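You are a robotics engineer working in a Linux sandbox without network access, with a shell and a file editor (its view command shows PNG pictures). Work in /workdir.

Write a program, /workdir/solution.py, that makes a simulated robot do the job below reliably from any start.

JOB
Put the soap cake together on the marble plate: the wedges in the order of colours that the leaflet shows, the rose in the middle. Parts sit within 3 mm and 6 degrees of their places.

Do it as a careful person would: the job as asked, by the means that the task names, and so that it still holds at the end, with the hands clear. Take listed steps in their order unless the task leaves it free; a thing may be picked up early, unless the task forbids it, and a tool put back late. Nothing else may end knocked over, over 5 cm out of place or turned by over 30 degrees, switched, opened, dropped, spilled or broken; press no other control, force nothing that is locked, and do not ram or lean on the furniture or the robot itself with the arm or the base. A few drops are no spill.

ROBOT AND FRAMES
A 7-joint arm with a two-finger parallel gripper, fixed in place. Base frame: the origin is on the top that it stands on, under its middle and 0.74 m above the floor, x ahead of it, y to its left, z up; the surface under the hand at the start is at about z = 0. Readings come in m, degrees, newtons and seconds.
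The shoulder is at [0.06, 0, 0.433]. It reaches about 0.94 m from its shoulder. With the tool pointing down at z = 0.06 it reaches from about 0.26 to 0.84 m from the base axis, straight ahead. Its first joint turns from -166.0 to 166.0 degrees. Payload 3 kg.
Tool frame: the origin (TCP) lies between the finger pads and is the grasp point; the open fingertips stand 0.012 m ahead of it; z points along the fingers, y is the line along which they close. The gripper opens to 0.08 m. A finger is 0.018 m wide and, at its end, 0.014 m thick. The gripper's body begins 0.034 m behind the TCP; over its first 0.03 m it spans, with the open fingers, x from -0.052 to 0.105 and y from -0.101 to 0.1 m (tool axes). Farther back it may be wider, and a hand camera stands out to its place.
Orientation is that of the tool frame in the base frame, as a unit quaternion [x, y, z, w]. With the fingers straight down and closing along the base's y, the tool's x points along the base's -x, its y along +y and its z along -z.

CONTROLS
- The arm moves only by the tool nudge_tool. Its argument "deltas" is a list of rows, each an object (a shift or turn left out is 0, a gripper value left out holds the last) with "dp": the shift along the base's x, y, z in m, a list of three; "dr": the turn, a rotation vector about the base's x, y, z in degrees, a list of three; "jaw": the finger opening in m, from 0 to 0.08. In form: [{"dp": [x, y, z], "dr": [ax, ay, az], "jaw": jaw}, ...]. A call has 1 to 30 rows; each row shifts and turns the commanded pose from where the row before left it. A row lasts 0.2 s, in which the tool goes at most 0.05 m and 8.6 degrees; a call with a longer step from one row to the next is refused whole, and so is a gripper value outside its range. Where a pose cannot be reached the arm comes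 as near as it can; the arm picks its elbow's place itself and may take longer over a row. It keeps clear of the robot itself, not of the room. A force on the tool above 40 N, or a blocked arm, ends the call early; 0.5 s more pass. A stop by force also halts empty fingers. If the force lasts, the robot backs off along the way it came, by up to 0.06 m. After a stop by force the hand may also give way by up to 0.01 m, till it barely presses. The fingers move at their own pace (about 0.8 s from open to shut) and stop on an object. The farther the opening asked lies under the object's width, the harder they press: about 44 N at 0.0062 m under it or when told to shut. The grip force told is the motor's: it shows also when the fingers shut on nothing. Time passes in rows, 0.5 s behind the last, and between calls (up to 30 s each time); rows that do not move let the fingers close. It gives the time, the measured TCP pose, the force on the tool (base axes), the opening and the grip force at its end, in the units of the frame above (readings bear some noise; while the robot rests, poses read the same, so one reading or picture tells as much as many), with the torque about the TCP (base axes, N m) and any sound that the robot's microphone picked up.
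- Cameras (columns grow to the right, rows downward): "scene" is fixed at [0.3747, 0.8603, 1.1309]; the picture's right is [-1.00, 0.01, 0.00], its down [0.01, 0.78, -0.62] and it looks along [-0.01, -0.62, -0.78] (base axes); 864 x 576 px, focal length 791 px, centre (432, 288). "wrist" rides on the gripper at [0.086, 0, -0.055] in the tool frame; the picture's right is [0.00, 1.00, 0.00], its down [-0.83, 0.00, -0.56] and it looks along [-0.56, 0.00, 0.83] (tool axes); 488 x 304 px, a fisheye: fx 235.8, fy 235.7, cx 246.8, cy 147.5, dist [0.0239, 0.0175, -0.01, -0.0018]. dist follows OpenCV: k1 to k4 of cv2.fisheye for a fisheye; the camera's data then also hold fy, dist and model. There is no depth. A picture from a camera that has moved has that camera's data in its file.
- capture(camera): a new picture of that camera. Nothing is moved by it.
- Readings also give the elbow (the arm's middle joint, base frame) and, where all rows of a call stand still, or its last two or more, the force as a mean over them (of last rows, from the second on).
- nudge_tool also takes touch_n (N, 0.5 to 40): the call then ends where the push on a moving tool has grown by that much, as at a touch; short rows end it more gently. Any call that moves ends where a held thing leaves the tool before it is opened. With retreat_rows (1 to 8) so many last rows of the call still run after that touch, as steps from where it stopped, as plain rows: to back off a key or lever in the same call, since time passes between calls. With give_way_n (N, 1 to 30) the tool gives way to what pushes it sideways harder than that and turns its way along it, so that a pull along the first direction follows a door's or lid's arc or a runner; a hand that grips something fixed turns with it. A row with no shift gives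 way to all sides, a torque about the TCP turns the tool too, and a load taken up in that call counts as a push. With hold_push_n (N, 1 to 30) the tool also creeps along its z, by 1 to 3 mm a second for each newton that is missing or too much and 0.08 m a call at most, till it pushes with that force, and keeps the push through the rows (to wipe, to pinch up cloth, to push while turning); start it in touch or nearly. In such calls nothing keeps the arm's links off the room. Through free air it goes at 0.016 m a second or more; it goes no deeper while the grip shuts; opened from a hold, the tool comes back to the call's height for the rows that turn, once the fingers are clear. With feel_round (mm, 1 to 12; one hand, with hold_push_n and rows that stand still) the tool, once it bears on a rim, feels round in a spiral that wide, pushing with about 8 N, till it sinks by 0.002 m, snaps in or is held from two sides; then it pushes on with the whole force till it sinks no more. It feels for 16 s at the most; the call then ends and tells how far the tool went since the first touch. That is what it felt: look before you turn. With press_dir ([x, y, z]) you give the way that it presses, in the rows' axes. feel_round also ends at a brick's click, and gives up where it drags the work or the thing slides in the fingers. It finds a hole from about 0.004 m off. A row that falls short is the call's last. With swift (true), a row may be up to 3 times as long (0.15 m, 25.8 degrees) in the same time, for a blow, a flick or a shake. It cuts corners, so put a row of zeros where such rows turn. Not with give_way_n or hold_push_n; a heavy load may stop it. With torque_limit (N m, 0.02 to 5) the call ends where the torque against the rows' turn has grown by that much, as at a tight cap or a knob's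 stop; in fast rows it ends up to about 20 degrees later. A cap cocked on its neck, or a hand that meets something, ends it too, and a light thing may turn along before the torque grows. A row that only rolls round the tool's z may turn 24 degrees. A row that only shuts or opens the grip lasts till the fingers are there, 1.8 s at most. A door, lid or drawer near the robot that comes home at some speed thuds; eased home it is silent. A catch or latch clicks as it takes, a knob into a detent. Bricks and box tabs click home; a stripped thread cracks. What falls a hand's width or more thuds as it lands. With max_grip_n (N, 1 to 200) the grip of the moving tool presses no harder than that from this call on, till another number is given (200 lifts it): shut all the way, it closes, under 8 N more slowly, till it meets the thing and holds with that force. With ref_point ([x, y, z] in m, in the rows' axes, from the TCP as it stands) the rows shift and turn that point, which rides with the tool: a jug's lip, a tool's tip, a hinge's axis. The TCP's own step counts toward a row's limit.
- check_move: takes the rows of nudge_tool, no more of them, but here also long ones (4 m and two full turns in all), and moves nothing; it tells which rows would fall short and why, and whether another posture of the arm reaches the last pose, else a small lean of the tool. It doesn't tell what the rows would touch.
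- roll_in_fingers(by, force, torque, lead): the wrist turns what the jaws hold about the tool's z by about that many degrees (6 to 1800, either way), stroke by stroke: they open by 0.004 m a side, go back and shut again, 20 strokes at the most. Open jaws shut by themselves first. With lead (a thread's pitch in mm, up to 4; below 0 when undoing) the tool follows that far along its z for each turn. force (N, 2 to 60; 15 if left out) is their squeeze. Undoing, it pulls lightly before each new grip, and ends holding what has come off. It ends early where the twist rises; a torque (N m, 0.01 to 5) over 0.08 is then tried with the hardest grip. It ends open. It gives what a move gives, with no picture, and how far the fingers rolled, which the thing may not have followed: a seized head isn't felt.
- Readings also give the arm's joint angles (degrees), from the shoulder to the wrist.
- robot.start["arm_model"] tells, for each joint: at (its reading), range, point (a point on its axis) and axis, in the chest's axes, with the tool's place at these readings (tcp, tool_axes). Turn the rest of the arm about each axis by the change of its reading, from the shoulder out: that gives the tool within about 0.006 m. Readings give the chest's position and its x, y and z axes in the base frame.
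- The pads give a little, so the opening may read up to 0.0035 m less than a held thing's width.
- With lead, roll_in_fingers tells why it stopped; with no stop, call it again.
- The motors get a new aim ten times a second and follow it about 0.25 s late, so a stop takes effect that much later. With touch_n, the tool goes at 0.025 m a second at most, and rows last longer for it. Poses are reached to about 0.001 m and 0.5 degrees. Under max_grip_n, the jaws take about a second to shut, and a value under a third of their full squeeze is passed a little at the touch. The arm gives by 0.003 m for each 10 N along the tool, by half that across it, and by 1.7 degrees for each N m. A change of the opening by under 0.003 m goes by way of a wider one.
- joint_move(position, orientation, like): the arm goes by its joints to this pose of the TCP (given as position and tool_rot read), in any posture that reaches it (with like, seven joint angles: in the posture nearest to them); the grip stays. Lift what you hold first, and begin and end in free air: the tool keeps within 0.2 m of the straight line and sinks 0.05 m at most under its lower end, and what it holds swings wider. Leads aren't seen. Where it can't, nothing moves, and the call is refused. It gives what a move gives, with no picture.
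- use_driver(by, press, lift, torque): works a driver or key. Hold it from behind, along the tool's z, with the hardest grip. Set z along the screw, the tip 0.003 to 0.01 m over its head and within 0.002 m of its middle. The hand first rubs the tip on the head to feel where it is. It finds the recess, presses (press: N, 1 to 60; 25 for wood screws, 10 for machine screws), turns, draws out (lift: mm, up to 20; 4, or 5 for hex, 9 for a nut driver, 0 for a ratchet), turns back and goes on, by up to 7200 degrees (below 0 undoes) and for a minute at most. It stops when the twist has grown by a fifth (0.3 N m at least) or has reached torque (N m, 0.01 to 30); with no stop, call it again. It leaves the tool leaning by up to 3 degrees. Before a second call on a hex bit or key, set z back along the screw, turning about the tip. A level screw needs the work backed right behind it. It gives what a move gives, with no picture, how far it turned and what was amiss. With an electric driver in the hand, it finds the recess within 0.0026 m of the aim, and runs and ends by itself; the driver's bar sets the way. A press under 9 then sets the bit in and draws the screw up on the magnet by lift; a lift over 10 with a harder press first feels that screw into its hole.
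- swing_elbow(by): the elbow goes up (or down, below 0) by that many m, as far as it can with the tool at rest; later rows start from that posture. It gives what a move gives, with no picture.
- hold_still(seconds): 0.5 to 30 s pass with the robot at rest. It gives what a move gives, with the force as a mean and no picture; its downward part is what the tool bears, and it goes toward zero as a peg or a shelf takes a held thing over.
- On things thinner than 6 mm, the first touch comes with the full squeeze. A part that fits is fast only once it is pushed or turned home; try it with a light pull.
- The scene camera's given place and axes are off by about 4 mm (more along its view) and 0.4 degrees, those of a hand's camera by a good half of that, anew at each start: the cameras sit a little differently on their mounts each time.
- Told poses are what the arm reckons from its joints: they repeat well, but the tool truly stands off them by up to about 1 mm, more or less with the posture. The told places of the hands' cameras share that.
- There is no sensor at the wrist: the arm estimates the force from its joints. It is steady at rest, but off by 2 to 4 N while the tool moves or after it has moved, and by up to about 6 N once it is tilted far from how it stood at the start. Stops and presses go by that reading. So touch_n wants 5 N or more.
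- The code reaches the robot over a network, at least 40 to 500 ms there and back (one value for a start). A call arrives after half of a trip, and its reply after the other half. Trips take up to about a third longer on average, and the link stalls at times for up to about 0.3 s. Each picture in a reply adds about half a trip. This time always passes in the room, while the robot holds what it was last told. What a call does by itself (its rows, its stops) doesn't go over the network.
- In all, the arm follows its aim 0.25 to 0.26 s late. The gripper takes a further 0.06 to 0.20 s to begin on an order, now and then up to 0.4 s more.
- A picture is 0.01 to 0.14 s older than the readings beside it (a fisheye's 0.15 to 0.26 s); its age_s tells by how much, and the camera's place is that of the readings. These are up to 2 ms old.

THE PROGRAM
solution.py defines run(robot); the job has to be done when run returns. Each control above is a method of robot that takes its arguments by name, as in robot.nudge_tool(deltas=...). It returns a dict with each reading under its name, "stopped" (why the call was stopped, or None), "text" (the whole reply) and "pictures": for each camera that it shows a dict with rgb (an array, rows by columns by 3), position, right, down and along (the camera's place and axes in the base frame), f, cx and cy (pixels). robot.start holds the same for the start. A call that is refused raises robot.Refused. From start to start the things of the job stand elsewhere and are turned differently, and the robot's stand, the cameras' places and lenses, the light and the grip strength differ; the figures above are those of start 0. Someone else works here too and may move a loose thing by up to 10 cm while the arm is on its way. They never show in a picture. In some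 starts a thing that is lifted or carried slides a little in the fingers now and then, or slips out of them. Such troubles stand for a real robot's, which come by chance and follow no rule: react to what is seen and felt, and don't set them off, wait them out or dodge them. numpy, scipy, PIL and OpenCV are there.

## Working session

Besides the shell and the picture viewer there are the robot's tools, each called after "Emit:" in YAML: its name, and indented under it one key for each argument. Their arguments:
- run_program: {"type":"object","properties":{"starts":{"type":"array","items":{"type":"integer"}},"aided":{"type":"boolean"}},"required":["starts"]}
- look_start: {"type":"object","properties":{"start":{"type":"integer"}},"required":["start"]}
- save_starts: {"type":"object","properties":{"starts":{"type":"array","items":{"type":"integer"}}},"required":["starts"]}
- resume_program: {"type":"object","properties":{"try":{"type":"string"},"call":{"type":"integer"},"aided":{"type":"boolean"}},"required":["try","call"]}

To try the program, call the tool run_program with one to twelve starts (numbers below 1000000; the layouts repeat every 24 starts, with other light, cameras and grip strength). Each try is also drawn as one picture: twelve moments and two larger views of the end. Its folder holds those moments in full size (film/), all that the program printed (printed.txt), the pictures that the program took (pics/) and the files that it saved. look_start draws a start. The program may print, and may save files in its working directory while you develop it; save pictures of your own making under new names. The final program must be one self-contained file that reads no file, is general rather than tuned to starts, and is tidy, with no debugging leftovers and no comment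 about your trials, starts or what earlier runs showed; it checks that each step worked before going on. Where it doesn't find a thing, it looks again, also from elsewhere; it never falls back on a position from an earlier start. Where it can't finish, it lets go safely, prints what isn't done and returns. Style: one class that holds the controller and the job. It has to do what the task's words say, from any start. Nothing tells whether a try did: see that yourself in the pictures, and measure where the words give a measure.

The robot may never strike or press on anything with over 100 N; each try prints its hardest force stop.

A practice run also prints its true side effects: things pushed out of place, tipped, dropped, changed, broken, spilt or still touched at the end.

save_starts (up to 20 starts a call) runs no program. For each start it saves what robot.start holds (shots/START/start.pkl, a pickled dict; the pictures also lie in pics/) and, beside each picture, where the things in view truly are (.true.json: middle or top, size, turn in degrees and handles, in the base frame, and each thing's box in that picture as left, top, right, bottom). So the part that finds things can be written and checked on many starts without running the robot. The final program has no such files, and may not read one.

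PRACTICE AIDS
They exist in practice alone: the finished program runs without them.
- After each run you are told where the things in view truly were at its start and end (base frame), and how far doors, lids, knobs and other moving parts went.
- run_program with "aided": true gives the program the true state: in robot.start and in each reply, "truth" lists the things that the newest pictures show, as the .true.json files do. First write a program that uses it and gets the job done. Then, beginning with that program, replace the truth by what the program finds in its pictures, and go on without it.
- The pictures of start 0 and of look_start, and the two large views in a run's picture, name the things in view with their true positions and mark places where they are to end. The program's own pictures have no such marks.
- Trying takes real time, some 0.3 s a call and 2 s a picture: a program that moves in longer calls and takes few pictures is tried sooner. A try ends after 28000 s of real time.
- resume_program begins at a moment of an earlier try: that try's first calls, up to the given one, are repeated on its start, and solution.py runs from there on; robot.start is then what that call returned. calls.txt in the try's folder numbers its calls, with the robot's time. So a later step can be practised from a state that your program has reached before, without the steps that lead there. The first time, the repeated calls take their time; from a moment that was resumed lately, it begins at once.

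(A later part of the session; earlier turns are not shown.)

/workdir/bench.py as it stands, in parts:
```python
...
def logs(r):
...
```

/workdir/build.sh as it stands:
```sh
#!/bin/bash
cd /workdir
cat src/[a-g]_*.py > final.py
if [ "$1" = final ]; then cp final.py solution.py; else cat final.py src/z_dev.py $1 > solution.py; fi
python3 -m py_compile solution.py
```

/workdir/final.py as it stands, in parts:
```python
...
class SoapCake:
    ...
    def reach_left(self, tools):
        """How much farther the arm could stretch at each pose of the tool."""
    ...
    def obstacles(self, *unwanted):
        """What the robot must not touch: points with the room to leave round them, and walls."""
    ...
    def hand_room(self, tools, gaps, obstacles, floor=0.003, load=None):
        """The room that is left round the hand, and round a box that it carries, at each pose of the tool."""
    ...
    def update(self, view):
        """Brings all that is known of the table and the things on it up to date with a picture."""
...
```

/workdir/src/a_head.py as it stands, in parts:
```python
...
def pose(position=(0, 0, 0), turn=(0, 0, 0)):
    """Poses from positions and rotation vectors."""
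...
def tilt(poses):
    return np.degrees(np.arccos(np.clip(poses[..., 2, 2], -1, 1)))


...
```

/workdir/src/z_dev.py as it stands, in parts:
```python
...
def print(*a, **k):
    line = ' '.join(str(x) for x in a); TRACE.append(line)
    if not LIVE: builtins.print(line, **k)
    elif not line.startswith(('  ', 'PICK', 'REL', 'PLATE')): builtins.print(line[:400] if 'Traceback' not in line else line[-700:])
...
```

```bash
cd /workdir && cat > t43.py <<'EOF'
from bench import *
r='033_start14'; log,S,job=logs(r); job.__dict__.update(pickle.loads(S[max(S)]))
part=[p for p in job.parts if p.kind=='pink' and p.seat is None][0]
grips,gaps,costs,fit=job.shapes['pink'].grips
tools=part.pose@grips; ok=(tilt(tools)>115)&(gaps>0.04)
tools,gaps,costs,grips=tools[ok],gaps[ok],costs[ok],grips[ok]
left=job.reach_left(tools); o=np.argsort(-left)[:400]
obs=job.obstacles(part)
room=job.hand_room(tools[o],gaps[o],obs)
l=np.linalg.inv(job.leaflet.pose)@part.pose; print(l[:3,3])
k=0
for i,rm in zip(o,room):
    if left[i]>0 and rm>-0.02:
        k+=1
        if k<60: print(np.round(grips[i,:3,3]*1e3,1),'close',round(float(np.degrees(np.arctan2(grips[i,1,1],grips[i,0,1]))),1),'tilt',round(180-float(tilt(tools[i]))),'camup',tools[i,2,0]>0,'left',round(left[i]*1e3,1),'room',round(rm*1e3,1),'cost',round(costs[i],2),round(gaps[i],3))
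EOF
python3 t43.py
```

```text
[-0.29503033  0.02758506 -0.0055809 ]
[16.8  0.8 43.6] close 75.0 tilt 50 camup True left 12.2 room -17.8 cost 1.65 0.065
[16.8  0.8 43.6] close -105.0 tilt 50 camup False left 12.2 room -18.0 cost 1.65 0.065
[16.8  0.8 44. ] close 75.0 tilt 40 camup True left 12.1 room -18.0 cost 1.65 0.065
[16.8  0.8 44. ] close -105.0 tilt 40 camup False left 12.1 room -18.0 cost 1.65 0.065
[14.9  1.5 43.6] close 75.0 tilt 50 camup True left 10.5 room -17.9 cost 1.46 0.065
[14.9  1.5 43.6] close -105.0 tilt 50 camup False left 10.5 room -18.0 cost 1.46 0.065
[14.9  1.5 44. ] close -105.0 tilt 40 camup False left 10.3 room -19.3 cost 1.46 0.065
[14.9  1.5 44. ] close 75.0 tilt 40 camup True left 10.3 room -19.3 cost 1.46 0.065
[13.8  2.1 43.6] close 67.5 tilt 50 camup True left 10.1 room -15.1 cost 0.67 0.062
[13.8  2.1 43.6] close -112.5 tilt 50 camup False left 10.1 room -18.0 cost 0.67 0.062
[13.8  2.1 42.8] close 67.5 tilt 60 camup True left 9.3 room -15.0 cost 0.67 0.062
[13.   2.1 43.6] close 75.0 tilt 50 camup True left 8.8 room -18.0 cost 1.26 0.065
[13.   2.1 43.6] close -105.0 tilt 50 camup False left 8.8 room -18.0 cost 1.26 0.065
[16.8  0.8 35. ] close -105.0 tilt 40 camup False left 8.5 room -18.4 cost 1.47 0.065
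[16.8  0.8 35. ] close 75.0 tilt 40 camup True left 8.5 room -18.4 cost 1.47 0.065
[12.   2.8 43.6] close 67.5 tilt 50 camup True left 8.5 room -16.3 cost 0.59 0.062
[12.   2.8 43.6] close -112.5 tilt 50 camup False left 8.5 room -18.0 cost 0.59 0.062
[16.8  0.8 42.8] close 75.0 tilt 60 camup True left 8.4 room -18.8 cost 1.65 0.065
[16.8  0.8 34.6] close 75.0 tilt 50 camup True left 8.3 room -19.9 cost 1.47 0.065
[13.8  2.1 44. ] close -112.5 tilt 40 camup False left 7.9 room -14.3 cost 0.67 0.062
[13.8  2.1 44. ] close 67.5 tilt 40 camup True left 7.9 room -14.3 cost 0.67 0.062
[12.   2.8 42.8] close 67.5 tilt 60 camup True left 7.6 room -16.7 cost 0.59 0.062
[11.1  2.8 43.6] close -105.0 tilt 50 camup False left 7.0 room -18.7 cost 1.07 0.065
[11.1  2.8 43.6] close 75.0 tilt 50 camup True left 7.0 room -18.7 cost 1.07 0.065
[10.1  3.6 43.6] close 67.5 tilt 50 camup True left 6.8 room -16.1 cost 0.51 0.062
[10.1  3.6 43.6] close -112.5 tilt 50 camup False left 6.8 room -18.0 cost 0.51 0.062
[14.9  1.5 35. ] close -105.0 tilt 40 camup False left 6.7 room -19.7 cost 1.28 0.065
[14.9  1.5 35. ] close 75.0 tilt 40 camup True left 6.7 room -19.7 cost 1.28 0.065
[14.9  1.5 42.8] close 75.0 tilt 60 camup True left 6.7 room -19.0 cost 1.46 0.065
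[10.7  2.7 42.8] close 60.0 tilt 60 camup True left 6.6 room -16.9 cost 0.88 0.067
[13.8  2.1 34.6] close 67.5 tilt 50 camup True left 6.4 room -16.5 cost 0.49 0.062
[12.   2.8 44. ] close -112.5 tilt 40 camup False left 6.2 room -14.0 cost 0.59 0.062
[12.   2.8 44. ] close 67.5 tilt 40 camup True left 6.2 room -14.0 cost 0.59 0.062
[10.1  3.6 42.8] close 67.5 tilt 60 camup True left 5.9 room -15.7 cost 0.51 0.062
[10.7  2.7 43.6] close 60.0 tilt 50 camup True left 5.9 room -16.7 cost 0.88 0.067
[10.7  2.7 43.6] close -120.0 tilt 50 camup False left 5.9 room -18.0 cost 0.88 0.067
[13.8  2.1 33.8] close 67.5 tilt 60 camup True left 5.5 room -16.1 cost 0.49 0.062
[ 8.3  4.4 43.6] close 67.5 tilt 50 camup True left 5.1 room -14.6 cost 0.43 0.062
[ 8.3  4.4 43.6] close -112.5 tilt 50 camup False left 5.1 room -18.0 cost 0.43 0.062
[ 8.9  3.6 42.8] close 60.0 tilt 60 camup True left 4.9 room -15.1 cost 0.8 0.067
[13.   2.1 42.8] close 75.0 tilt 60 camup True left 4.9 room -19.1 cost 1.26 0.065
[16.8  0.8 43.9] close -105.0 tilt 30 camup False left 4.7 room -19.3 cost 1.65 0.065
[16.8  0.8 43.9] close 75.0 tilt 30 camup True left 4.7 room -19.3 cost 1.65 0.065
[12.   2.8 34.6] close 67.5 tilt 50 camup True left 4.7 room -15.2 cost 0.41 0.062
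[10.1  3.6 44. ] close 67.5 tilt 40 camup True left 4.5 room -15.2 cost 0.51 0.062
[10.1  3.6 44. ] close -112.5 tilt 40 camup False left 4.5 room -15.2 cost 0.51 0.062
[16.8  0.8 33.8] close 75.0 tilt 60 camup True left 4.4 room -19.2 cost 1.47 0.065
[13.8  2.1 35. ] close 67.5 tilt 40 camup True left 4.4 room -13.7 cost 0.49 0.062
[13.8  2.1 35. ] close -112.5 tilt 40 camup False left 4.4 room -13.7 cost 0.49 0.062
[ 8.9  3.6 43.6] close 60.0 tilt 50 camup True left 4.3 room -15.8 cost 0.8 0.067
[ 8.9  3.6 43.6] close -120.0 tilt 50 camup False left 4.3 room -18.0 cost 0.8 0.067
[ 8.3  4.4 42.8] close 67.5 tilt 60 camup True left 4.2 room -14.7 cost 0.43 0.062
[12.   2.8 33.8] close 67.5 tilt 60 camup True left 3.8 room -14.7 cost 0.41 0.062
[ 6.4  5.1 43.6] close -112.5 tilt 50 camup False left 3.4 room -18.0 cost 0.35 0.062
[ 6.4  5.1 43.6] close 67.5 tilt 50 camup True left 3.4 room -13.8 cost 0.35 0.062
[ 7.2  4.4 42.8] close 60.0 tilt 60 camup True left 3.3 room -14.1 cost 0.82 0.066
[11.1  2.8 42.8] close 75.0 tilt 60 camup True left 3.2 room -19.9 cost 1.07 0.065
[10.1  3.6 34.6] close 67.5 tilt 50 camup True left 3.0 room -16.4 cost 0.33 0.062
[10.7  2.7 33.8] close 60.0 tilt 60 camup True left 2.8 room -13.5 cost 0.7 0.067
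```

Emit:
resume_program:
  try: "034_start38"
  call: 99
  aided: true

```text
start 38: the program ran to its end; ended at 788 s after 315 calls; force stops 0; side effects: none; picture: runs/035_start38/film.png
truly, at the start (base frame, m): marble plate middle [0.569, 0.167, 0.012], turned -138.0 degrees; pink soap wedge middle [0.421, -0.04, 0.029], turned -158.0 degrees; purple soap wedge middle [0.735, 0.495, 0.029], turned -113.0 degrees; yellow soap wedge middle [0.352, 0.046, 0.029], turned -41.0 degrees; black soap wedge middle [0.72, 0.262, 0.029], turned -18.0 degrees; pink soap wedge middle [0.885, 0.251, 0.029], turned -162.0 degrees; purple soap wedge middle [0.335, 0.184, 0.029], turned 136.0 degrees; yellow soap wedge middle [0.409, 0.223, 0.029], turned 118.0 degrees; black soap wedge middle [0.267, -0.09, 0.029], turned 70.0 degrees; soap rose middle [0.613, 0.344, 0.036], turned -167.0 degrees
truly, at the end (base frame, m): marble plate middle [0.569, 0.167, 0.012], turned -138.0 degrees; pink soap wedge middle [0.603, 0.128, 0.045], turned -48.0 degrees; purple soap wedge middle [0.621, 0.164, 0.045], turned -3.0 degrees; yellow soap wedge middle [0.529, 0.133, 0.045], turned -138.0 degrees; black soap wedge middle [0.572, 0.219, 0.045], turned 87.0 degrees; pink soap wedge middle [0.534, 0.205, 0.045], turned 133.0 degrees; purple soap wedge middle [0.516, 0.169, 0.045], turned 177.0 degrees; yellow soap wedge middle [0.607, 0.203, 0.045], turned 42.0 degrees; black soap wedge middle [0.565, 0.115, 0.045], turned -94.0 degrees; soap rose middle [0.569, 0.167, 0.052], turned -164.0 degrees; soap cake leaflet middle [0.725, -0.006, 0.133], turned -135.0 degrees
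The cake is put together.
END [] cpu 113 mount [ 84.4   0.4 -52.7]
```

```bash
cd /workdir && head -30 runs/035_start38/trace.txt | cut -c1-200; python3 - <<'EOF'
from bench import *
r='033_start14'; log,S,job=logs(r); job.__dict__.update(pickle.loads(S[max(S)]))
grips,gaps,costs,fit=job.shapes['pink'].grips
a=np.round(np.degrees(np.arctan2(grips[:,1,1],grips[:,0,1])),1)%180
f=(gaps>0.04)&(np.abs(grips[:,2,1])<0.1)
for v in np.unique(a[f]): 
    m=f&(a==v); print(v,m.sum(),costs[m].min().round(2),gaps[m].min().round(3))
EOF
```

```text
   [2] scene 3.1s +yellow +purple +yellow +pink +rose +black +purple +black
   seat pink None [0.77 0.97 0.71 0.83 0.46 0.64 0.52] err[-0.2, 0.1, 5.4] 2.6d T0
   seat pink None [0.58 0.95 0.95 0.95 0.63 0.65 0.59] err[-0.1, 0.5, 2.0] -0.2d T0
   seat pink None [0.61 0.85 0.62 0.76 0.51 0.61 0.72] err[-0.9, -0.5, 2.5] -0.5d T0
   seat pink 2 [0.9  0.92 0.54 0.91 0.38 0.59 0.58] err[2.5, 1.2, 1.6] 3.1d T0
PLATE [29] (0.5689,0.1667,0.0000 h-138.2 t0.0) err[-0.1, -0.3, 0.0] -0.2d T0 leaflet True None
   [30] scene 1.0s +pink(0.4009,0.3726,0.0000 h-47.9 t0.0)
PICK [44] pink (0.4092,0.3486,0.0242 h39.8 t90.0) err[-0.3, -0.2, 0.2] 9.8d T90 tilt 22 seat=False open 0.070 q=[42, 37, 4, 114, 5, 51, -167]
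   gap 0.0575 in hand[-4.2, 29.0, -3.1]
   [57] wrist 1.8s held[-3.9, 28.8, -4.0] t90.0 err[-0.2, -0.4, -1.7] -0.3d T91
REL [59] pink (0.4167,0.3516,0.0281 h22.7 t89.9) F=[-0.7, 0.1, -1.7] clock 312.2
PICK [70] pink (0.4134,0.3491,0.0175 h21.5 t89.9) err[0.8, -0.9, -0.5] -0.5d T90 tilt 10 seat=False open 0.067 q=[91, 40, -36, 127, 30, 29, 101]
   gap 0.0524 in hand[-30.4, -0.4, 5.4]
   [84] wrist 0.6s held[-31.6, -0.5, 4.2] t84.2 err[-0.2, -0.9, -2.0] 0.2d T20
REL [86] pink (0.3398,0.3993,0.0063 h-28.2 t24.2) F=[-1.3, 0.2, -2.5] clock 362.7
   [96] wrist 4.2s -pink(0.3389,0.4007,-0.0001 h-30.3 t0.0) +pink(0.2712,0.3578,-0.0002 h-38.5 t0.0)
PICK [99] pink (0.2713,0.3582,-0.0001 h-38.4 t0.0) err[0.3, 0.2, -0.1] -0.4d T0 tilt 0 seat=True open 0.060 q=[55, 20, 3, 151, -6, 9, -167]
   gap 0.0477 in hand[-0.7, 0.0, 32.2]
   [111] wrist 1.0s held[-1.1, -0.0, 31.9] t0.3 err[0.5, -0.5, 0.4] -0.2d T0
   in 6 off [ 0.4 -0.1  0.5]
REL [114] pink (0.5350,0.2056,0.0164 h132.3 t0.3) F=[0.1, -0.2, -1.3] clock 415.4
   seat pink 6 [0.87 0.9  0.63 0.55 0.88 0.55 0.62] err[0.3, 0.7, -0.3] -1.2d T0
PICK [121] purple (0.3356,0.1840,0.0003 h135.2 t0.0) err[0.6, -0.0, 0.3] -0.8d T0 tilt 0 seat=True open 0.060 q=[35, 15, 0, 165, 4, 0, -14]
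   gap 0.0477 in hand[-0.6, 0.0, 32.0]
   [132] wrist 2.0s held[-1.2, -0.0, 32.3] t0.2 err[0.4, 1.2, -0.9] -0.5d T1
   in 7 off [-0.5  0.8 -0.6]
REL [137] purple (0.5168,0.1703,0.0154 h177.0 t0.3) F=[-1.5, 1.4, -1.2] clock 458.6
   seat purple 7 [0.87 0.91 0.63 0.54 0.91 0.51 0.64] err[1.1, 0.6, 0.1] -0.2d T0
PICK [145] purple (0.7365,0.4943,0.0002 h-113.0 t0.0) err[1.4, -0.7, 0.2] -0.0d T0 tilt 30 seat=False open 0.062 q=[35, 63, 2, 76, 14, 12, -22]
   gap 0.0498 in hand[13.9, 7.2, 32.1]
0.0 4440 0.0 0.06
7.5 4144 0.23 0.061
15.0 2072 0.51 0.063
22.5 1184 0.6 0.066
30.0 888 0.82 0.067
37.5 1480 0.3 0.068
45.0 1184 0.47 0.068
60.0 1776 0.62 0.066
67.5 1776 0.17 0.062
75.0 1776 0.65 0.065
82.5 592 1.06 0.065
90.0 1184 0.56 0.066
97.5 592 1.06 0.065
105.0 1776 0.65 0.065
112.5 1776 0.17 0.062
120.0 1776 0.62 0.066
135.0 1184 0.47 0.068
142.5 1480 0.3 0.068
150.0 888 0.82 0.067
157.5 1184 0.6 0.066
165.0 2072 0.51 0.063
172.5 4144 0.23 0.061
```

Emit:
run_program:
  starts: [62,98,101]
  aided: true

```text
start 62: the program ran to its end; ended at 612 s after 316 calls; force stops 0; side effects: none; picture: runs/036_start62/film.png
truly, at the start (base frame, m): marble plate middle [0.569, 0.167, 0.012], turned -138.0 degrees; pink soap wedge middle [0.421, -0.04, 0.029], turned -158.0 degrees; purple soap wedge middle [0.735, 0.495, 0.029], turned -113.0 degrees; yellow soap wedge middle [0.352, 0.046, 0.029], turned -41.0 degrees; black soap wedge middle [0.72, 0.262, 0.029], turned -18.0 degrees; pink soap wedge middle [0.885, 0.251, 0.029], turned -162.0 degrees; purple soap wedge middle [0.335, 0.184, 0.029], turned 136.0 degrees; yellow soap wedge middle [0.409, 0.223, 0.029], turned 118.0 degrees; black soap wedge middle [0.267, -0.09, 0.029], turned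 70.0 degrees; soap rose middle [0.613, 0.344, 0.036], turned -167.0 degrees; soap cake leaflet middle [0.725, -0.006, 0.133], turned -135.0 degrees
truly, at the end (base frame, m): marble plate middle [0.569, 0.167, 0.012], turned -138.0 degrees; pink soap wedge middle [0.604, 0.128, 0.045], turned -48.0 degrees; purple soap wedge middle [0.516, 0.171, 0.045], turned 177.0 degrees; yellow soap wedge middle [0.529, 0.133, 0.045], turned -138.0 degrees; black soap wedge middle [0.572, 0.219, 0.045], turned 88.0 degrees; pink soap wedge middle [0.534, 0.206, 0.045], turned 132.0 degrees; purple soap wedge middle [0.62, 0.164, 0.045], turned -3.0 degrees; yellow soap wedge middle [0.607, 0.202, 0.045], turned 41.0 degrees; black soap wedge middle [0.565, 0.115, 0.045], turned -93.0 degrees; soap rose middle [0.569, 0.167, 0.052], turned -165.0 degrees; soap cake leaflet middle [0.725, -0.006, 0.133], turned -135.0 degrees
Looking again: the fingers shut without the pink part.
The cake is put together.
END [] cpu 76 mount [ 85.4  -2.8 -56.1]

start 98: the program ran to its end; ended at 529 s after 274 calls; force stops 0; side effects: none; picture: runs/036_start98/film.png
truly, at the start (base frame, m): marble plate middle [0.547, 0.239, 0.012], turned 14.0 degrees; pink soap wedge middle [0.795, 0.205, 0.029], turned 174.0 degrees; purple soap wedge middle [0.246, 0.399, 0.029], turned -32.0 degrees; yellow soap wedge middle [0.718, 0.159, 0.029], turned 71.0 degrees; black soap wedge middle [0.363, 0.31, 0.029], turned 12.0 degrees; pink soap wedge middle [0.24, 0.125, 0.029], turned 65.0 degrees; purple soap wedge middle [0.657, 0.055, 0.029], turned -118.0 degrees; yellow soap wedge middle [0.444, 0.066, 0.029], turned -45.0 degrees; black soap wedge middle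 [0.905, 0.155, 0.029], turned 3.0 degrees; soap rose middle [0.292, -0.042, 0.036], turned -120.0 degrees
truly, at the end (base frame, m): marble plate middle [0.547, 0.239, 0.012], turned 14.0 degrees; pink soap wedge middle [0.533, 0.29, 0.045], turned 104.0 degrees; purple soap wedge middle [0.503, 0.265, 0.045], turned 149.0 degrees; yellow soap wedge middle [0.597, 0.252, 0.045], turned 14.0 degrees; black soap wedge middle [0.575, 0.284, 0.045], turned 59.0 degrees; pink soap wedge middle [0.56, 0.188, 0.045], turned -76.0 degrees; purple soap wedge middle [0.592, 0.212, 0.045], turned -31.0 degrees; yellow soap wedge middle [0.497, 0.225, 0.045], turned -166.0 degrees; black soap wedge middle [0.521, 0.193, 0.045], turned -121.0 degrees; soap rose middle [0.547, 0.239, 0.052], turned -126.0 degrees; soap cake leaflet middle [0.533, 0.484, 0.133], turned 0.0 degrees
Looking again: the part slipped out of the fingers.
The cake is put together.
END [] cpu 72 mount [ 83.8   0.4 -55. ]

start 101: the program ran to its end; ended at 545 s after 283 calls; force stops 0; side effects: none; picture: runs/036_start101/film.png
truly, at the start (base frame, m): marble plate middle [0.459, 0.396, 0.012], turned 43.0 degrees; pink soap wedge middle [0.613, 0.656, 0.029], turned -89.0 degrees; purple soap wedge middle [0.369, 0.149, 0.029], turned -120.0 degrees; yellow soap wedge middle [0.632, 0.504, 0.029], turned -116.0 degrees; black soap wedge middle [0.271, 0.039, 0.029], turned -91.0 degrees; pink soap wedge middle [0.263, 0.352, 0.029], turned -126.0 degrees; purple soap wedge middle [0.61, 0.239, 0.029], turned 162.0 degrees; yellow soap wedge middle [0.339, 0.259, 0.029], turned -176.0 degrees; black soap wedge middle [0.727, 0.488, 0.029], turned -48.0 degrees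; soap rose middle [0.565, 0.103, 0.036], turned 131.0 degrees; soap cake leaflet middle [0.264, 0.585, 0.133], turned 45.0 degrees
truly, at the end (base frame, m): marble plate middle [0.459, 0.396, 0.012], turned 43.0 degrees; pink soap wedge middle [0.424, 0.435, 0.045], turned 133.0 degrees; purple soap wedge middle [0.512, 0.394, 0.045], turned -2.0 degrees; yellow soap wedge middle [0.42, 0.362, 0.045], turned -137.0 degrees; black soap wedge middle [0.458, 0.344, 0.045], turned -93.0 degrees; pink soap wedge middle [0.495, 0.359, 0.045], turned -47.0 degrees; purple soap wedge middle [0.408, 0.398, 0.045], turned 178.0 degrees; yellow soap wedge middle [0.498, 0.431, 0.045], turned 42.0 degrees; black soap wedge middle [0.461, 0.449, 0.045], turned 87.0 degrees; soap rose middle [0.46, 0.397, 0.052], turned 134.0 degrees; soap cake leaflet middle [0.264, 0.585, 0.133], turned 45.0 degrees
The cake is put together.
END [] cpu 79 mount [ 87.2   0.5 -54.9]
```

```bash
cd /workdir && ./build.sh final && cmp final.py solution.py && python3 lint.py && cat > chk.py <<'EOF'
"""usage: paste 'truly, at the end' lines on stdin; prints worst offsets and ring order."""
import re,sys,numpy as np
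for line in sys.stdin:
    if 'at the end' not in line: continue
    T=[(m[0].strip(),np.array(eval(m[1])),float(m[2])) for m in re.findall(r'([a-z ]+) middle (\[[^\]]*\]), turned (-?[\d.]+)',line.split('m):')[1])]
    pl=[t for t in T if 'plate' in t[0]][0]; ring={}; wd=wa=0
    for n,p,a in T:
        if 'wedge' in n:
            d=p[:2]-pl[1][:2]; k=round((np.degrees(np.arctan2(d[1],d[0]))-pl[2])/45)%8; th=np.radians(pl[2]+45*k)
            e=np.linalg.norm([*(d-0.052*np.array([np.cos(th),np.sin(th)])),p[2]-0.045]); wd=max(wd,e); wa=max(wa,abs((a-pl[2]-45*k+180)%360-180)); ring[k]=n.split()[0]
        if 'rose' in n: wd=max(wd,np.linalg.norm(p-[*pl[1][:2],0.052]))
    print(f'{wd*1e3:.1f} mm {wa:.0f} deg',[ring.get(k) for k in range(8)])
EOF
ls runs/036_start62
```

```text
unused def __init__
1694 lines
calls.txt
film
film.png
log.pkl
pics
printed.txt
solution.py
states.pkl
trace.txt
```

Emit:
run_program:
  starts: [16,17,18,19]

```text
start 16: the program ran to its end; ended at 662 s after 292 calls; force stops 0; side effects: none; picture: runs/037_start16/film.png
truly, at the start (base frame, m): marble plate middle [0.377, -0.156, 0.012], turned -8.0 degrees; pink soap wedge middle [0.177, -0.242, 0.029], turned 156.0 degrees; purple soap wedge middle [0.687, -0.279, 0.029], turned 80.0 degrees; yellow soap wedge middle [0.118, -0.402, 0.029], turned 35.0 degrees; black soap wedge middle [0.547, -0.185, 0.029], turned 8.0 degrees; pink soap wedge middle [0.293, -0.42, 0.029], turned 41.0 degrees; purple soap wedge middle [0.205, -0.384, 0.029], turned -36.0 degrees; yellow soap wedge middle [0.493, -0.404, 0.029], turned 5.0 degrees; black soap wedge middle [0.001, -0.297, 0.029], turned 131.0 degrees; soap rose middle [0.407, -0.324, 0.036], turned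 -142.0 degrees; soap cake leaflet middle [0.316, -0.575, 0.133], turned 179.0 degrees
truly, at the end (base frame, m): marble plate middle [0.377, -0.156, 0.012], turned -8.0 degrees; pink soap wedge middle [0.385, -0.104, 0.045], turned 82.0 degrees; purple soap wedge middle [0.346, -0.114, 0.045], turned 127.0 degrees; yellow soap wedge middle [0.325, -0.149, 0.045], turned 172.0 degrees; black soap wedge middle [0.419, -0.125, 0.045], turned 37.0 degrees; pink soap wedge middle [0.369, -0.208, 0.045], turned -98.0 degrees; purple soap wedge middle [0.408, -0.198, 0.045], turned -53.0 degrees; yellow soap wedge middle [0.428, -0.164, 0.045], turned -8.0 degrees; black soap wedge middle [0.335, -0.188, 0.045], turned -143.0 degrees; soap rose middle [0.376, -0.156, 0.052], turned -150.0 degrees; soap cake leaflet middle [0.316, -0.575, 0.133], turned 179.0 degrees
Looking again: the part slipped out of the fingers.
Looking again: the part slipped out of the fingers.
Looking again: the part slipped out of the fingers.
The cake is put together.

start 17: the program ran to its end; ended at 539 s after 262 calls; force stops 0; side effects: none; picture: runs/037_start17/film.png
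truly, at the start (base frame, m): marble plate middle [0.361, -0.231, 0.012], turned 180.0 degrees; pink soap wedge middle [0.011, -0.25, 0.029], turned 173.0 degrees; purple soap wedge middle [0.634, -0.172, 0.029], turned 65.0 degrees; yellow soap wedge middle [0.202, -0.122, 0.029], turned -140.0 degrees; black soap wedge middle [0.387, -0.041, 0.029], turned 84.0 degrees; pink soap wedge middle [0.634, -0.354, 0.029], turned 12.0 degrees; purple soap wedge middle [0.531, -0.272, 0.029], turned -135.0 degrees; yellow soap wedge middle [0.529, -0.372, 0.029], turned 135.0 degrees; black soap wedge middle [0.201, -0.267, 0.029], turned -179.0 degrees; soap rose middle [0.477, -0.05, 0.036], turned -105.0 degrees
truly, at the end (base frame, m): marble plate middle [0.361, -0.231, 0.012], turned 180.0 degrees; pink soap wedge middle [0.361, -0.284, 0.045], turned -90.0 degrees; purple soap wedge middle [0.325, -0.195, 0.045], turned 135.0 degrees; yellow soap wedge middle [0.413, -0.232, 0.045], turned 0.0 degrees; black soap wedge middle [0.398, -0.194, 0.045], turned 45.0 degrees; pink soap wedge middle [0.361, -0.179, 0.045], turned 90.0 degrees; purple soap wedge middle [0.398, -0.268, 0.045], turned -45.0 degrees; yellow soap wedge middle [0.309, -0.232, 0.045], turned 180.0 degrees; black soap wedge middle [0.324, -0.268, 0.045], turned -135.0 degrees; soap rose middle [0.362, -0.232, 0.052], turned -105.0 degrees; soap cake leaflet middle [0.333, -0.531, 0.133], turned 179.0 degrees
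The cake is put together.

start 18: the program ran to its end; ended at 564 s after 286 calls; force stops 0; side effects: none; picture: runs/037_start18/film.png
truly, at the start (base frame, m): marble plate middle [0.556, 0.078, 0.012], turned -130.0 degrees; pink soap wedge middle [0.39, -0.165, 0.029], turned 89.0 degrees; purple soap wedge middle [0.478, 0.27, 0.029], turned 25.0 degrees; yellow soap wedge middle [0.371, -0.007, 0.029], turned -13.0 degrees; black soap wedge middle [0.791, 0.223, 0.029], turned 160.0 degrees; pink soap wedge middle [0.548, 0.344, 0.029], turned -4.0 degrees; purple soap wedge middle [0.28, -0.046, 0.029], turned -50.0 degrees; yellow soap wedge middle [0.804, 0.382, 0.029], turned -179.0 degrees; black soap wedge middle [0.491, -0.101, 0.029], turned 121.0 degrees; soap rose middle [0.659, 0.411, 0.036], turned 138.0 degrees; soap cake leaflet middle [0.726, -0.09, 0.133], turned -135.0 degrees
truly, at the end (base frame, m): marble plate middle [0.556, 0.078, 0.012], turned -130.0 degrees; pink soap wedge middle [0.516, 0.111, 0.045], turned 140.0 degrees; purple soap wedge middle [0.609, 0.082, 0.045], turned 5.0 degrees; yellow soap wedge middle [0.589, 0.118, 0.045], turned 50.0 degrees; black soap wedge middle [0.551, 0.131, 0.045], turned 95.0 degrees; pink soap wedge middle [0.596, 0.044, 0.045], turned -40.0 degrees; purple soap wedge middle [0.504, 0.074, 0.045], turned -175.0 degrees; yellow soap wedge middle [0.523, 0.037, 0.045], turned -130.0 degrees; black soap wedge middle [0.561, 0.026, 0.045], turned -85.0 degrees; soap rose middle [0.556, 0.078, 0.052], turned 128.0 degrees; soap cake leaflet middle [0.726, -0.09, 0.133], turned -135.0 degrees
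Looking again: the purple part is no longer where it was.
The cake is put together.

start 19: the program ran to its end; ended at 574 s after 277 calls; force stops 0; side effects: none; picture: runs/037_start19/film.png
truly, at the start (base frame, m): marble plate middle [0.543, 0.17, 0.012], turned -133.0 degrees; pink soap wedge middle [0.437, 0.336, 0.029], turned 139.0 degrees; purple soap wedge middle [0.713, 0.503, 0.029], turned 36.0 degrees; yellow soap wedge middle [0.404, -0.134, 0.029], turned -133.0 degrees; black soap wedge middle [0.659, 0.322, 0.029], turned -88.0 degrees; pink soap wedge middle [0.747, 0.367, 0.029], turned -32.0 degrees; purple soap wedge middle [0.486, -0.002, 0.029], turned -25.0 degrees; yellow soap wedge middle [0.755, 0.233, 0.029], turned -53.0 degrees; black soap wedge middle [0.332, 0.046, 0.029], turned 143.0 degrees; soap rose middle [0.608, 0.469, 0.036], turned 163.0 degrees
truly, at the end (base frame, m): marble plate middle [0.543, 0.17, 0.012], turned -133.0 degrees; pink soap wedge middle [0.504, 0.206, 0.045], turned 137.0 degrees; purple soap wedge middle [0.491, 0.169, 0.045], turned -178.0 degrees; yellow soap wedge middle [0.578, 0.208, 0.045], turned 47.0 degrees; black soap wedge middle [0.544, 0.117, 0.045], turned -88.0 degrees; pink soap wedge middle [0.581, 0.135, 0.045], turned -43.0 degrees; purple soap wedge middle [0.594, 0.171, 0.045], turned 2.0 degrees; yellow soap wedge middle [0.507, 0.132, 0.045], turned -133.0 degrees; black soap wedge middle [0.541, 0.222, 0.045], turned 92.0 degrees; soap rose middle [0.542, 0.17, 0.052], turned 170.0 degrees; soap cake leaflet middle [0.744, -0.012, 0.133], turned -135.0 degrees
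Looking again: the part slipped out of the fingers.
Looking again: the part slipped out of the fingers.
The cake is put together.
```

Emit:
run_program:
  starts: [20,21,22,23]

```text
start 20: the program ran to its end; ended at 755 s after 359 calls; force stops 0; side effects: none; picture: runs/038_start20/film.png
truly, at the start (base frame, m): marble plate middle [0.491, 0.159, 0.012], turned 71.0 degrees; pink soap wedge middle [0.235, 0.301, 0.029], turned -2.0 degrees; purple soap wedge middle [0.732, 0.384, 0.029], turned -55.0 degrees; yellow soap wedge middle [0.21, 0.031, 0.029], turned 175.0 degrees; black soap wedge middle [0.475, 0.484, 0.029], turned -76.0 degrees; pink soap wedge middle [0.807, 0.215, 0.029], turned -175.0 degrees; purple soap wedge middle [0.307, 0.25, 0.029], turned 75.0 degrees; yellow soap wedge middle [0.667, 0.309, 0.029], turned 118.0 degrees; black soap wedge middle [0.422, -0.029, 0.029], turned -1.0 degrees; soap rose middle [0.437, 0.368, 0.036], turned -165.0 degrees; soap cake leaflet middle [0.657, -0.02, 0.133], turned -135.0 degrees
truly, at the end (base frame, m): marble plate middle [0.491, 0.159, 0.012], turned 71.0 degrees; pink soap wedge middle [0.513, 0.112, 0.045], turned -64.0 degrees; purple soap wedge middle [0.441, 0.176, 0.045], turned 161.0 degrees; yellow soap wedge middle [0.538, 0.182, 0.045], turned 26.0 degrees; black soap wedge middle [0.474, 0.11, 0.045], turned -109.0 degrees; pink soap wedge middle [0.468, 0.206, 0.045], turned 116.0 degrees; purple soap wedge middle [0.541, 0.142, 0.045], turned -19.0 degrees; yellow soap wedge middle [0.444, 0.137, 0.045], turned -154.0 degrees; black soap wedge middle [0.508, 0.208, 0.045], turned 71.0 degrees; soap rose middle [0.491, 0.158, 0.052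], turned -157.0 degrees; soap cake leaflet middle [0.657, -0.02, 0.133], turned -135.0 degrees
Looking again: the part slipped out of the fingers.
Looking again: the part slipped out of the fingers.
Looking again: the black part is not clearly where it was.
Looking again: the yellow part is not clearly where it was.
Looking again: the part slipped out of the fingers.
The cake is put together.

start 21: the program ran to its end; ended at 585 s after 282 calls; force stops 0; side effects: none; picture: runs/038_start21/film.png
truly, at the start (base frame, m): marble plate middle [0.528, -0.228, 0.012], turned -178.0 degrees; pink soap wedge middle [0.32, -0.309, 0.029], turned 146.0 degrees; purple soap wedge middle [0.906, -0.108, 0.029], turned -172.0 degrees; yellow soap wedge middle [0.223, -0.302, 0.029], turned -136.0 degrees; black soap wedge middle [0.692, -0.094, 0.029], turned -16.0 degrees; pink soap wedge middle [0.84, -0.249, 0.029], turned 29.0 degrees; purple soap wedge middle [0.357, -0.054, 0.029], turned -69.0 degrees; yellow soap wedge middle [0.754, -0.252, 0.029], turned -132.0 degrees; black soap wedge middle [0.504, -0.014, 0.029], turned -175.0 degrees; soap rose middle [0.788, -0.148, 0.036], turned -16.0 degrees; soap cake leaflet middle [0.618, -0.468, 0.133], turned -178.0 degrees
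truly, at the end (base frame, m): marble plate middle [0.528, -0.228, 0.012], turned -178.0 degrees; pink soap wedge middle [0.529, -0.28, 0.045], turned -88.0 degrees; purple soap wedge middle [0.49, -0.193, 0.045], turned 137.0 degrees; yellow soap wedge middle [0.58, -0.225, 0.045], turned 3.0 degrees; black soap wedge middle [0.563, -0.188, 0.045], turned 48.0 degrees; pink soap wedge middle [0.525, -0.175, 0.045], turned 93.0 degrees; purple soap wedge middle [0.565, -0.262, 0.045], turned -43.0 degrees; yellow soap wedge middle [0.476, -0.23, 0.045], turned -177.0 degrees; black soap wedge middle [0.492, -0.266, 0.045], turned -133.0 degrees; soap rose middle [0.528, -0.228, 0.052], turned -13.0 degrees; soap cake leaflet middle [0.618, -0.468, 0.133], turned -178.0 degrees
The cake is put together.

start 22: the program ran to its end; ended at 520 s after 282 calls; force stops 0; side effects: none; picture: runs/038_start22/film.png
truly, at the start (base frame, m): marble plate middle [0.564, 0.133, 0.012], turned -130.0 degrees; pink soap wedge middle [0.523, -0.044, 0.029], turned 22.0 degrees; purple soap wedge middle [0.705, 0.431, 0.029], turned -58.0 degrees; yellow soap wedge middle [0.433, -0.077, 0.029], turned 53.0 degrees; black soap wedge middle [0.683, 0.274, 0.029], turned -71.0 degrees; pink soap wedge middle [0.846, 0.31, 0.029], turned 81.0 degrees; purple soap wedge middle [0.256, -0.071, 0.029], turned -144.0 degrees; yellow soap wedge middle [0.736, 0.221, 0.029], turned 133.0 degrees; black soap wedge middle [0.346, 0.066, 0.029], turned -106.0 degrees; soap rose middle [0.569, 0.353, 0.036], turned -144.0 degrees
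truly, at the end (base frame, m): marble plate middle [0.564, 0.133, 0.012], turned -130.0 degrees; pink soap wedge middle [0.523, 0.167, 0.045], turned 140.0 degrees; purple soap wedge middle [0.616, 0.137, 0.045], turned 5.0 degrees; yellow soap wedge middle [0.597, 0.172, 0.045], turned 49.0 degrees; black soap wedge middle [0.559, 0.185, 0.045], turned 95.0 degrees; pink soap wedge middle [0.603, 0.098, 0.045], turned -40.0 degrees; purple soap wedge middle [0.512, 0.128, 0.045], turned -175.0 degrees; yellow soap wedge middle [0.53, 0.093, 0.045], turned -130.0 degrees; black soap wedge middle [0.568, 0.081, 0.045], turned -85.0 degrees; soap rose middle [0.564, 0.133, 0.052], turned -154.0 degrees; soap cake leaflet middle [0.677, -0.123, 0.133], turned -131.0 degrees
Looking again: the part slipped out of the fingers.
The cake is put together.

start 23: the program ran to its end; ended at 672 s after 288 calls; force stops 0; side effects: none; picture: runs/038_start23/film.png
truly, at the start (base frame, m): marble plate middle [0.478, 0.214, 0.012], turned -118.0 degrees; pink soap wedge middle [0.377, -0.007, 0.029], turned 125.0 degrees; purple soap wedge middle [0.814, 0.397, 0.029], turned -64.0 degrees; yellow soap wedge middle [0.241, 0.014, 0.029], turned 59.0 degrees; black soap wedge middle [0.54, 0.436, 0.029], turned -134.0 degrees; pink soap wedge middle [0.6, 0.352, 0.029], turned 108.0 degrees; purple soap wedge middle [0.269, 0.1, 0.029], turned -150.0 degrees; yellow soap wedge middle [0.693, 0.24, 0.029], turned 135.0 degrees; black soap wedge middle [0.258, -0.112, 0.029], turned -32.0 degrees; soap rose middle [0.61, 0.503, 0.036], turned -34.0 degrees; soap cake leaflet middle [0.638, -0.029, 0.133], turned -133.0 degrees
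truly, at the end (base frame, m): marble plate middle [0.478, 0.214, 0.012], turned -118.0 degrees; pink soap wedge middle [0.432, 0.239, 0.045], turned 153.0 degrees; purple soap wedge middle [0.529, 0.23, 0.045], turned 18.0 degrees; yellow soap wedge middle [0.454, 0.168, 0.045], turned -117.0 degrees; black soap wedge middle [0.494, 0.164, 0.045], turned -73.0 degrees; pink soap wedge middle [0.525, 0.19, 0.045], turned -27.0 degrees; purple soap wedge middle [0.428, 0.198, 0.045], turned -162.0 degrees; yellow soap wedge middle [0.503, 0.261, 0.045], turned 62.0 degrees; black soap wedge middle [0.463, 0.263, 0.045], turned 108.0 degrees; soap rose middle [0.478, 0.214, 0.052], turned -31.0 degrees; soap cake leaflet middle [0.638, -0.029, 0.133], turned -133.0 degrees
Looking again: the part slipped out of the fingers.
Looking again: the part slipped out of the fingers.
The cake is put together.
```

View /workdir/runs/037_start16/film.png

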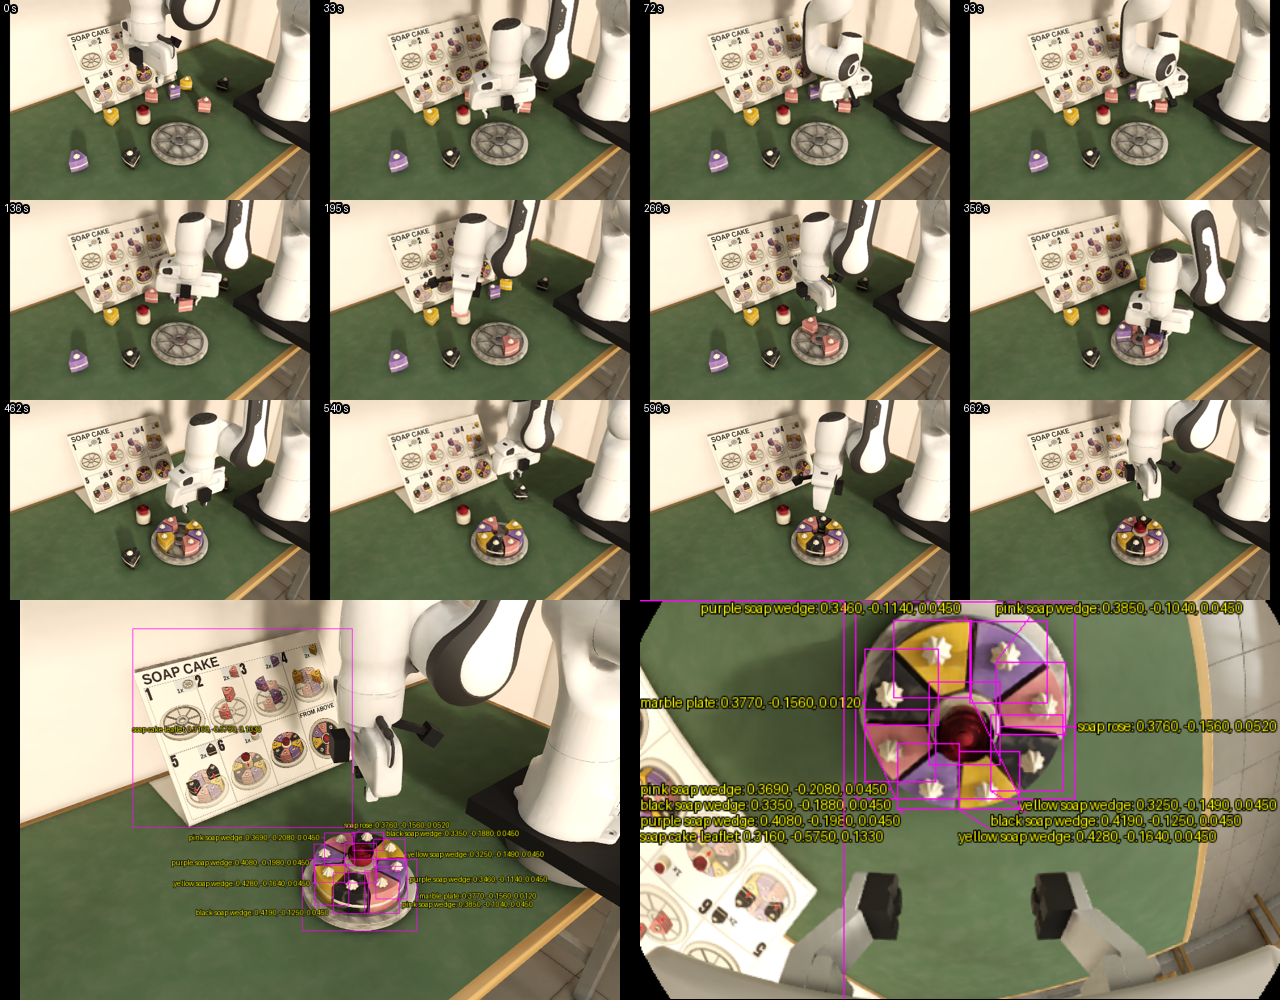

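Emit:
run_program:
  starts: [1036,2047,3063,4090]

```text
start 1036: the program ran to its end; ended at 563 s after 257 calls; force stops 0; side effects: none; picture: runs/039_start1036/film.png
truly, at the start (base frame, m): marble plate middle [0.247, 0.45, 0.012], turned -88.0 degrees; pink soap wedge middle [0.255, 0.064, 0.029], turned -85.0 degrees; purple soap wedge middle [0.094, 0.707, 0.029], turned 162.0 degrees; yellow soap wedge middle [0.254, 0.156, 0.029], turned -137.0 degrees; black soap wedge middle [0.196, 0.605, 0.029], turned 71.0 degrees; pink soap wedge middle [0.2, 0.759, 0.029], turned -135.0 degrees; purple soap wedge middle [0.287, 0.249, 0.029], turned 26.0 degrees; yellow soap wedge middle [0.092, 0.578, 0.029], turned -161.0 degrees; black soap wedge middle [0.179, 0.284, 0.029], turned -53.0 degrees; soap rose middle [0.365, 0.72, 0.036], turned -111.0 degrees; soap cake leaflet middle [0.527, 0.45, 0.133], turned -90.0 degrees
truly, at the end (base frame, m): marble plate middle [0.247, 0.45, 0.012], turned -88.0 degrees; pink soap wedge middle [0.195, 0.448, 0.045], turned -178.0 degrees; purple soap wedge middle [0.211, 0.412, 0.045], turned -134.0 degrees; yellow soap wedge middle [0.249, 0.398, 0.045], turned -88.0 degrees; black soap wedge middle [0.209, 0.487, 0.045], turned 137.0 degrees; pink soap wedge middle [0.299, 0.451, 0.045], turned 2.0 degrees; purple soap wedge middle [0.283, 0.488, 0.045], turned 47.0 degrees; yellow soap wedge middle [0.245, 0.501, 0.045], turned 93.0 degrees; black soap wedge middle [0.285, 0.414, 0.045], turned -43.0 degrees; soap rose middle [0.246, 0.45, 0.052], turned -120.0 degrees; soap cake leaflet middle [0.527, 0.45, 0.133], turned -90.0 degrees
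The cake is put together.

start 2047: the program ran to its end; ended at 637 s after 327 calls; force stops 0; side effects: none; picture: runs/039_start2047/film.png
truly, at the start (base frame, m): marble plate middle [0.571, 0.072, 0.012], turned 179.0 degrees; pink soap wedge middle [0.357, 0.068, 0.029], turned -42.0 degrees; purple soap wedge middle [0.82, 0.135, 0.029], turned 116.0 degrees; yellow soap wedge middle [0.256, 0.015, 0.029], turned -66.0 degrees; black soap wedge middle [0.825, -0.131, 0.029], turned 140.0 degrees; pink soap wedge middle [0.872, -0.027, 0.029], turned 70.0 degrees; purple soap wedge middle [0.421, 0.162, 0.029], turned -89.0 degrees; yellow soap wedge middle [0.73, 0.106, 0.029], turned -166.0 degrees; black soap wedge middle [0.191, 0.229, 0.029], turned -89.0 degrees; soap rose middle [0.7, 0.241, 0.036], turned 76.0 degrees; soap cake leaflet middle [0.507, -0.174, 0.133], turned -180.0 degrees
truly, at the end (base frame, m): marble plate middle [0.571, 0.072, 0.012], turned 179.0 degrees; pink soap wedge middle [0.57, 0.021, 0.045], turned -91.0 degrees; purple soap wedge middle [0.534, 0.109, 0.045], turned 134.0 degrees; yellow soap wedge middle [0.623, 0.071, 0.045], turned -1.0 degrees; black soap wedge middle [0.533, 0.036, 0.045], turned -136.0 degrees; pink soap wedge middle [0.573, 0.125, 0.045], turned 89.0 degrees; purple soap wedge middle [0.607, 0.034, 0.045], turned -46.0 degrees; yellow soap wedge middle [0.518, 0.072, 0.045], turned 179.0 degrees; black soap wedge middle [0.609, 0.108, 0.045], turned 44.0 degrees; soap rose middle [0.571, 0.072, 0.052], turned 79.0 degrees; soap cake leaflet middle [0.507, -0.174, 0.133], turned -180.0 degrees
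Looking again: the pink part is no longer where it was.
Looking again: the part slipped out of the fingers.
Looking again: the part slipped out of the fingers.
Looking again: the part slipped out of the fingers.
The cake is put together.

start 3063: the program ran to its end; ended at 668 s after 335 calls; force stops 0; side effects: none; picture: runs/039_start3063/film.png
truly, at the start (base frame, m): marble plate middle [0.342, -0.153, 0.012], turned -83.0 degrees; pink soap wedge middle [0.101, -0.355, 0.029], turned 165.0 degrees; purple soap wedge middle [0.753, -0.259, 0.029], turned 141.0 degrees; yellow soap wedge middle [0.413, -0.34, 0.029], turned -82.0 degrees; black soap wedge middle [0.511, -0.346, 0.029], turned -129.0 degrees; pink soap wedge middle [0.643, -0.238, 0.029], turned -83.0 degrees; purple soap wedge middle [0.153, -0.199, 0.029], turned -91.0 degrees; yellow soap wedge middle [0.35, -0.408, 0.029], turned -87.0 degrees; black soap wedge middle [0.006, -0.325, 0.029], turned 5.0 degrees; soap rose middle [0.526, -0.239, 0.036], turned 138.0 degrees
truly, at the end (base frame, m): marble plate middle [0.342, -0.153, 0.012], turned -83.0 degrees; pink soap wedge middle [0.336, -0.102, 0.045], turned 97.0 degrees; purple soap wedge middle [0.301, -0.121, 0.045], turned 142.0 degrees; yellow soap wedge middle [0.393, -0.147, 0.045], turned 7.0 degrees; black soap wedge middle [0.309, -0.194, 0.045], turned -128.0 degrees; pink soap wedge middle [0.347, -0.205, 0.045], turned -84.0 degrees; purple soap wedge middle [0.383, -0.186, 0.045], turned -38.0 degrees; yellow soap wedge middle [0.291, -0.16, 0.045], turned -173.0 degrees; black soap wedge middle [0.374, -0.113, 0.045], turned 51.0 degrees; soap rose middle [0.342, -0.153, 0.052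], turned 125.0 degrees; soap cake leaflet middle [0.376, -0.566, 0.133], turned 179.0 degrees
Looking again: the part slipped out of the fingers.
Looking again: the part slipped out of the fingers.
Looking again: the part slipped out of the fingers.
The cake is put together.

start 4090: the program ran to its end; ended at 581 s after 288 calls; force stops 0; side effects: none; picture: runs/039_start4090/film.png
truly, at the start (base frame, m): marble plate middle [0.506, -0.04, 0.012], turned 34.0 degrees; pink soap wedge middle [0.719, -0.239, 0.029], turned -113.0 degrees; purple soap wedge middle [0.34, 0.253, 0.029], turned 107.0 degrees; yellow soap wedge middle [0.522, -0.301, 0.029], turned 1.0 degrees; black soap wedge middle [0.33, 0.025, 0.029], turned -164.0 degrees; pink soap wedge middle [0.217, 0.087, 0.029], turned -142.0 degrees; purple soap wedge middle [0.616, -0.338, 0.029], turned 75.0 degrees; yellow soap wedge middle [0.314, 0.158, 0.029], turned 160.0 degrees; black soap wedge middle [0.793, -0.319, 0.029], turned -163.0 degrees; soap rose middle [0.355, -0.183, 0.036], turned -178.0 degrees
truly, at the end (base frame, m): marble plate middle [0.506, -0.04, 0.012], turned 34.0 degrees; pink soap wedge middle [0.463, -0.069, 0.045], turned -146.0 degrees; purple soap wedge middle [0.496, -0.092, 0.045], turned -101.0 degrees; yellow soap wedge middle [0.476, 0.003, 0.045], turned 125.0 degrees; black soap wedge middle [0.454, -0.03, 0.045], turned 169.0 degrees; pink soap wedge middle [0.548, -0.011, 0.045], turned 34.0 degrees; purple soap wedge middle [0.516, 0.011, 0.045], turned 79.0 degrees; yellow soap wedge middle [0.535, -0.084, 0.045], turned -56.0 degrees; black soap wedge middle [0.557, -0.05, 0.045], turned -11.0 degrees; soap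 rose middle [0.506, -0.04, 0.052], turned -174.0 degrees; soap cake leaflet middle [0.739, 0.052, 0.133], turned -47.0 degrees
The cake is put together.
```

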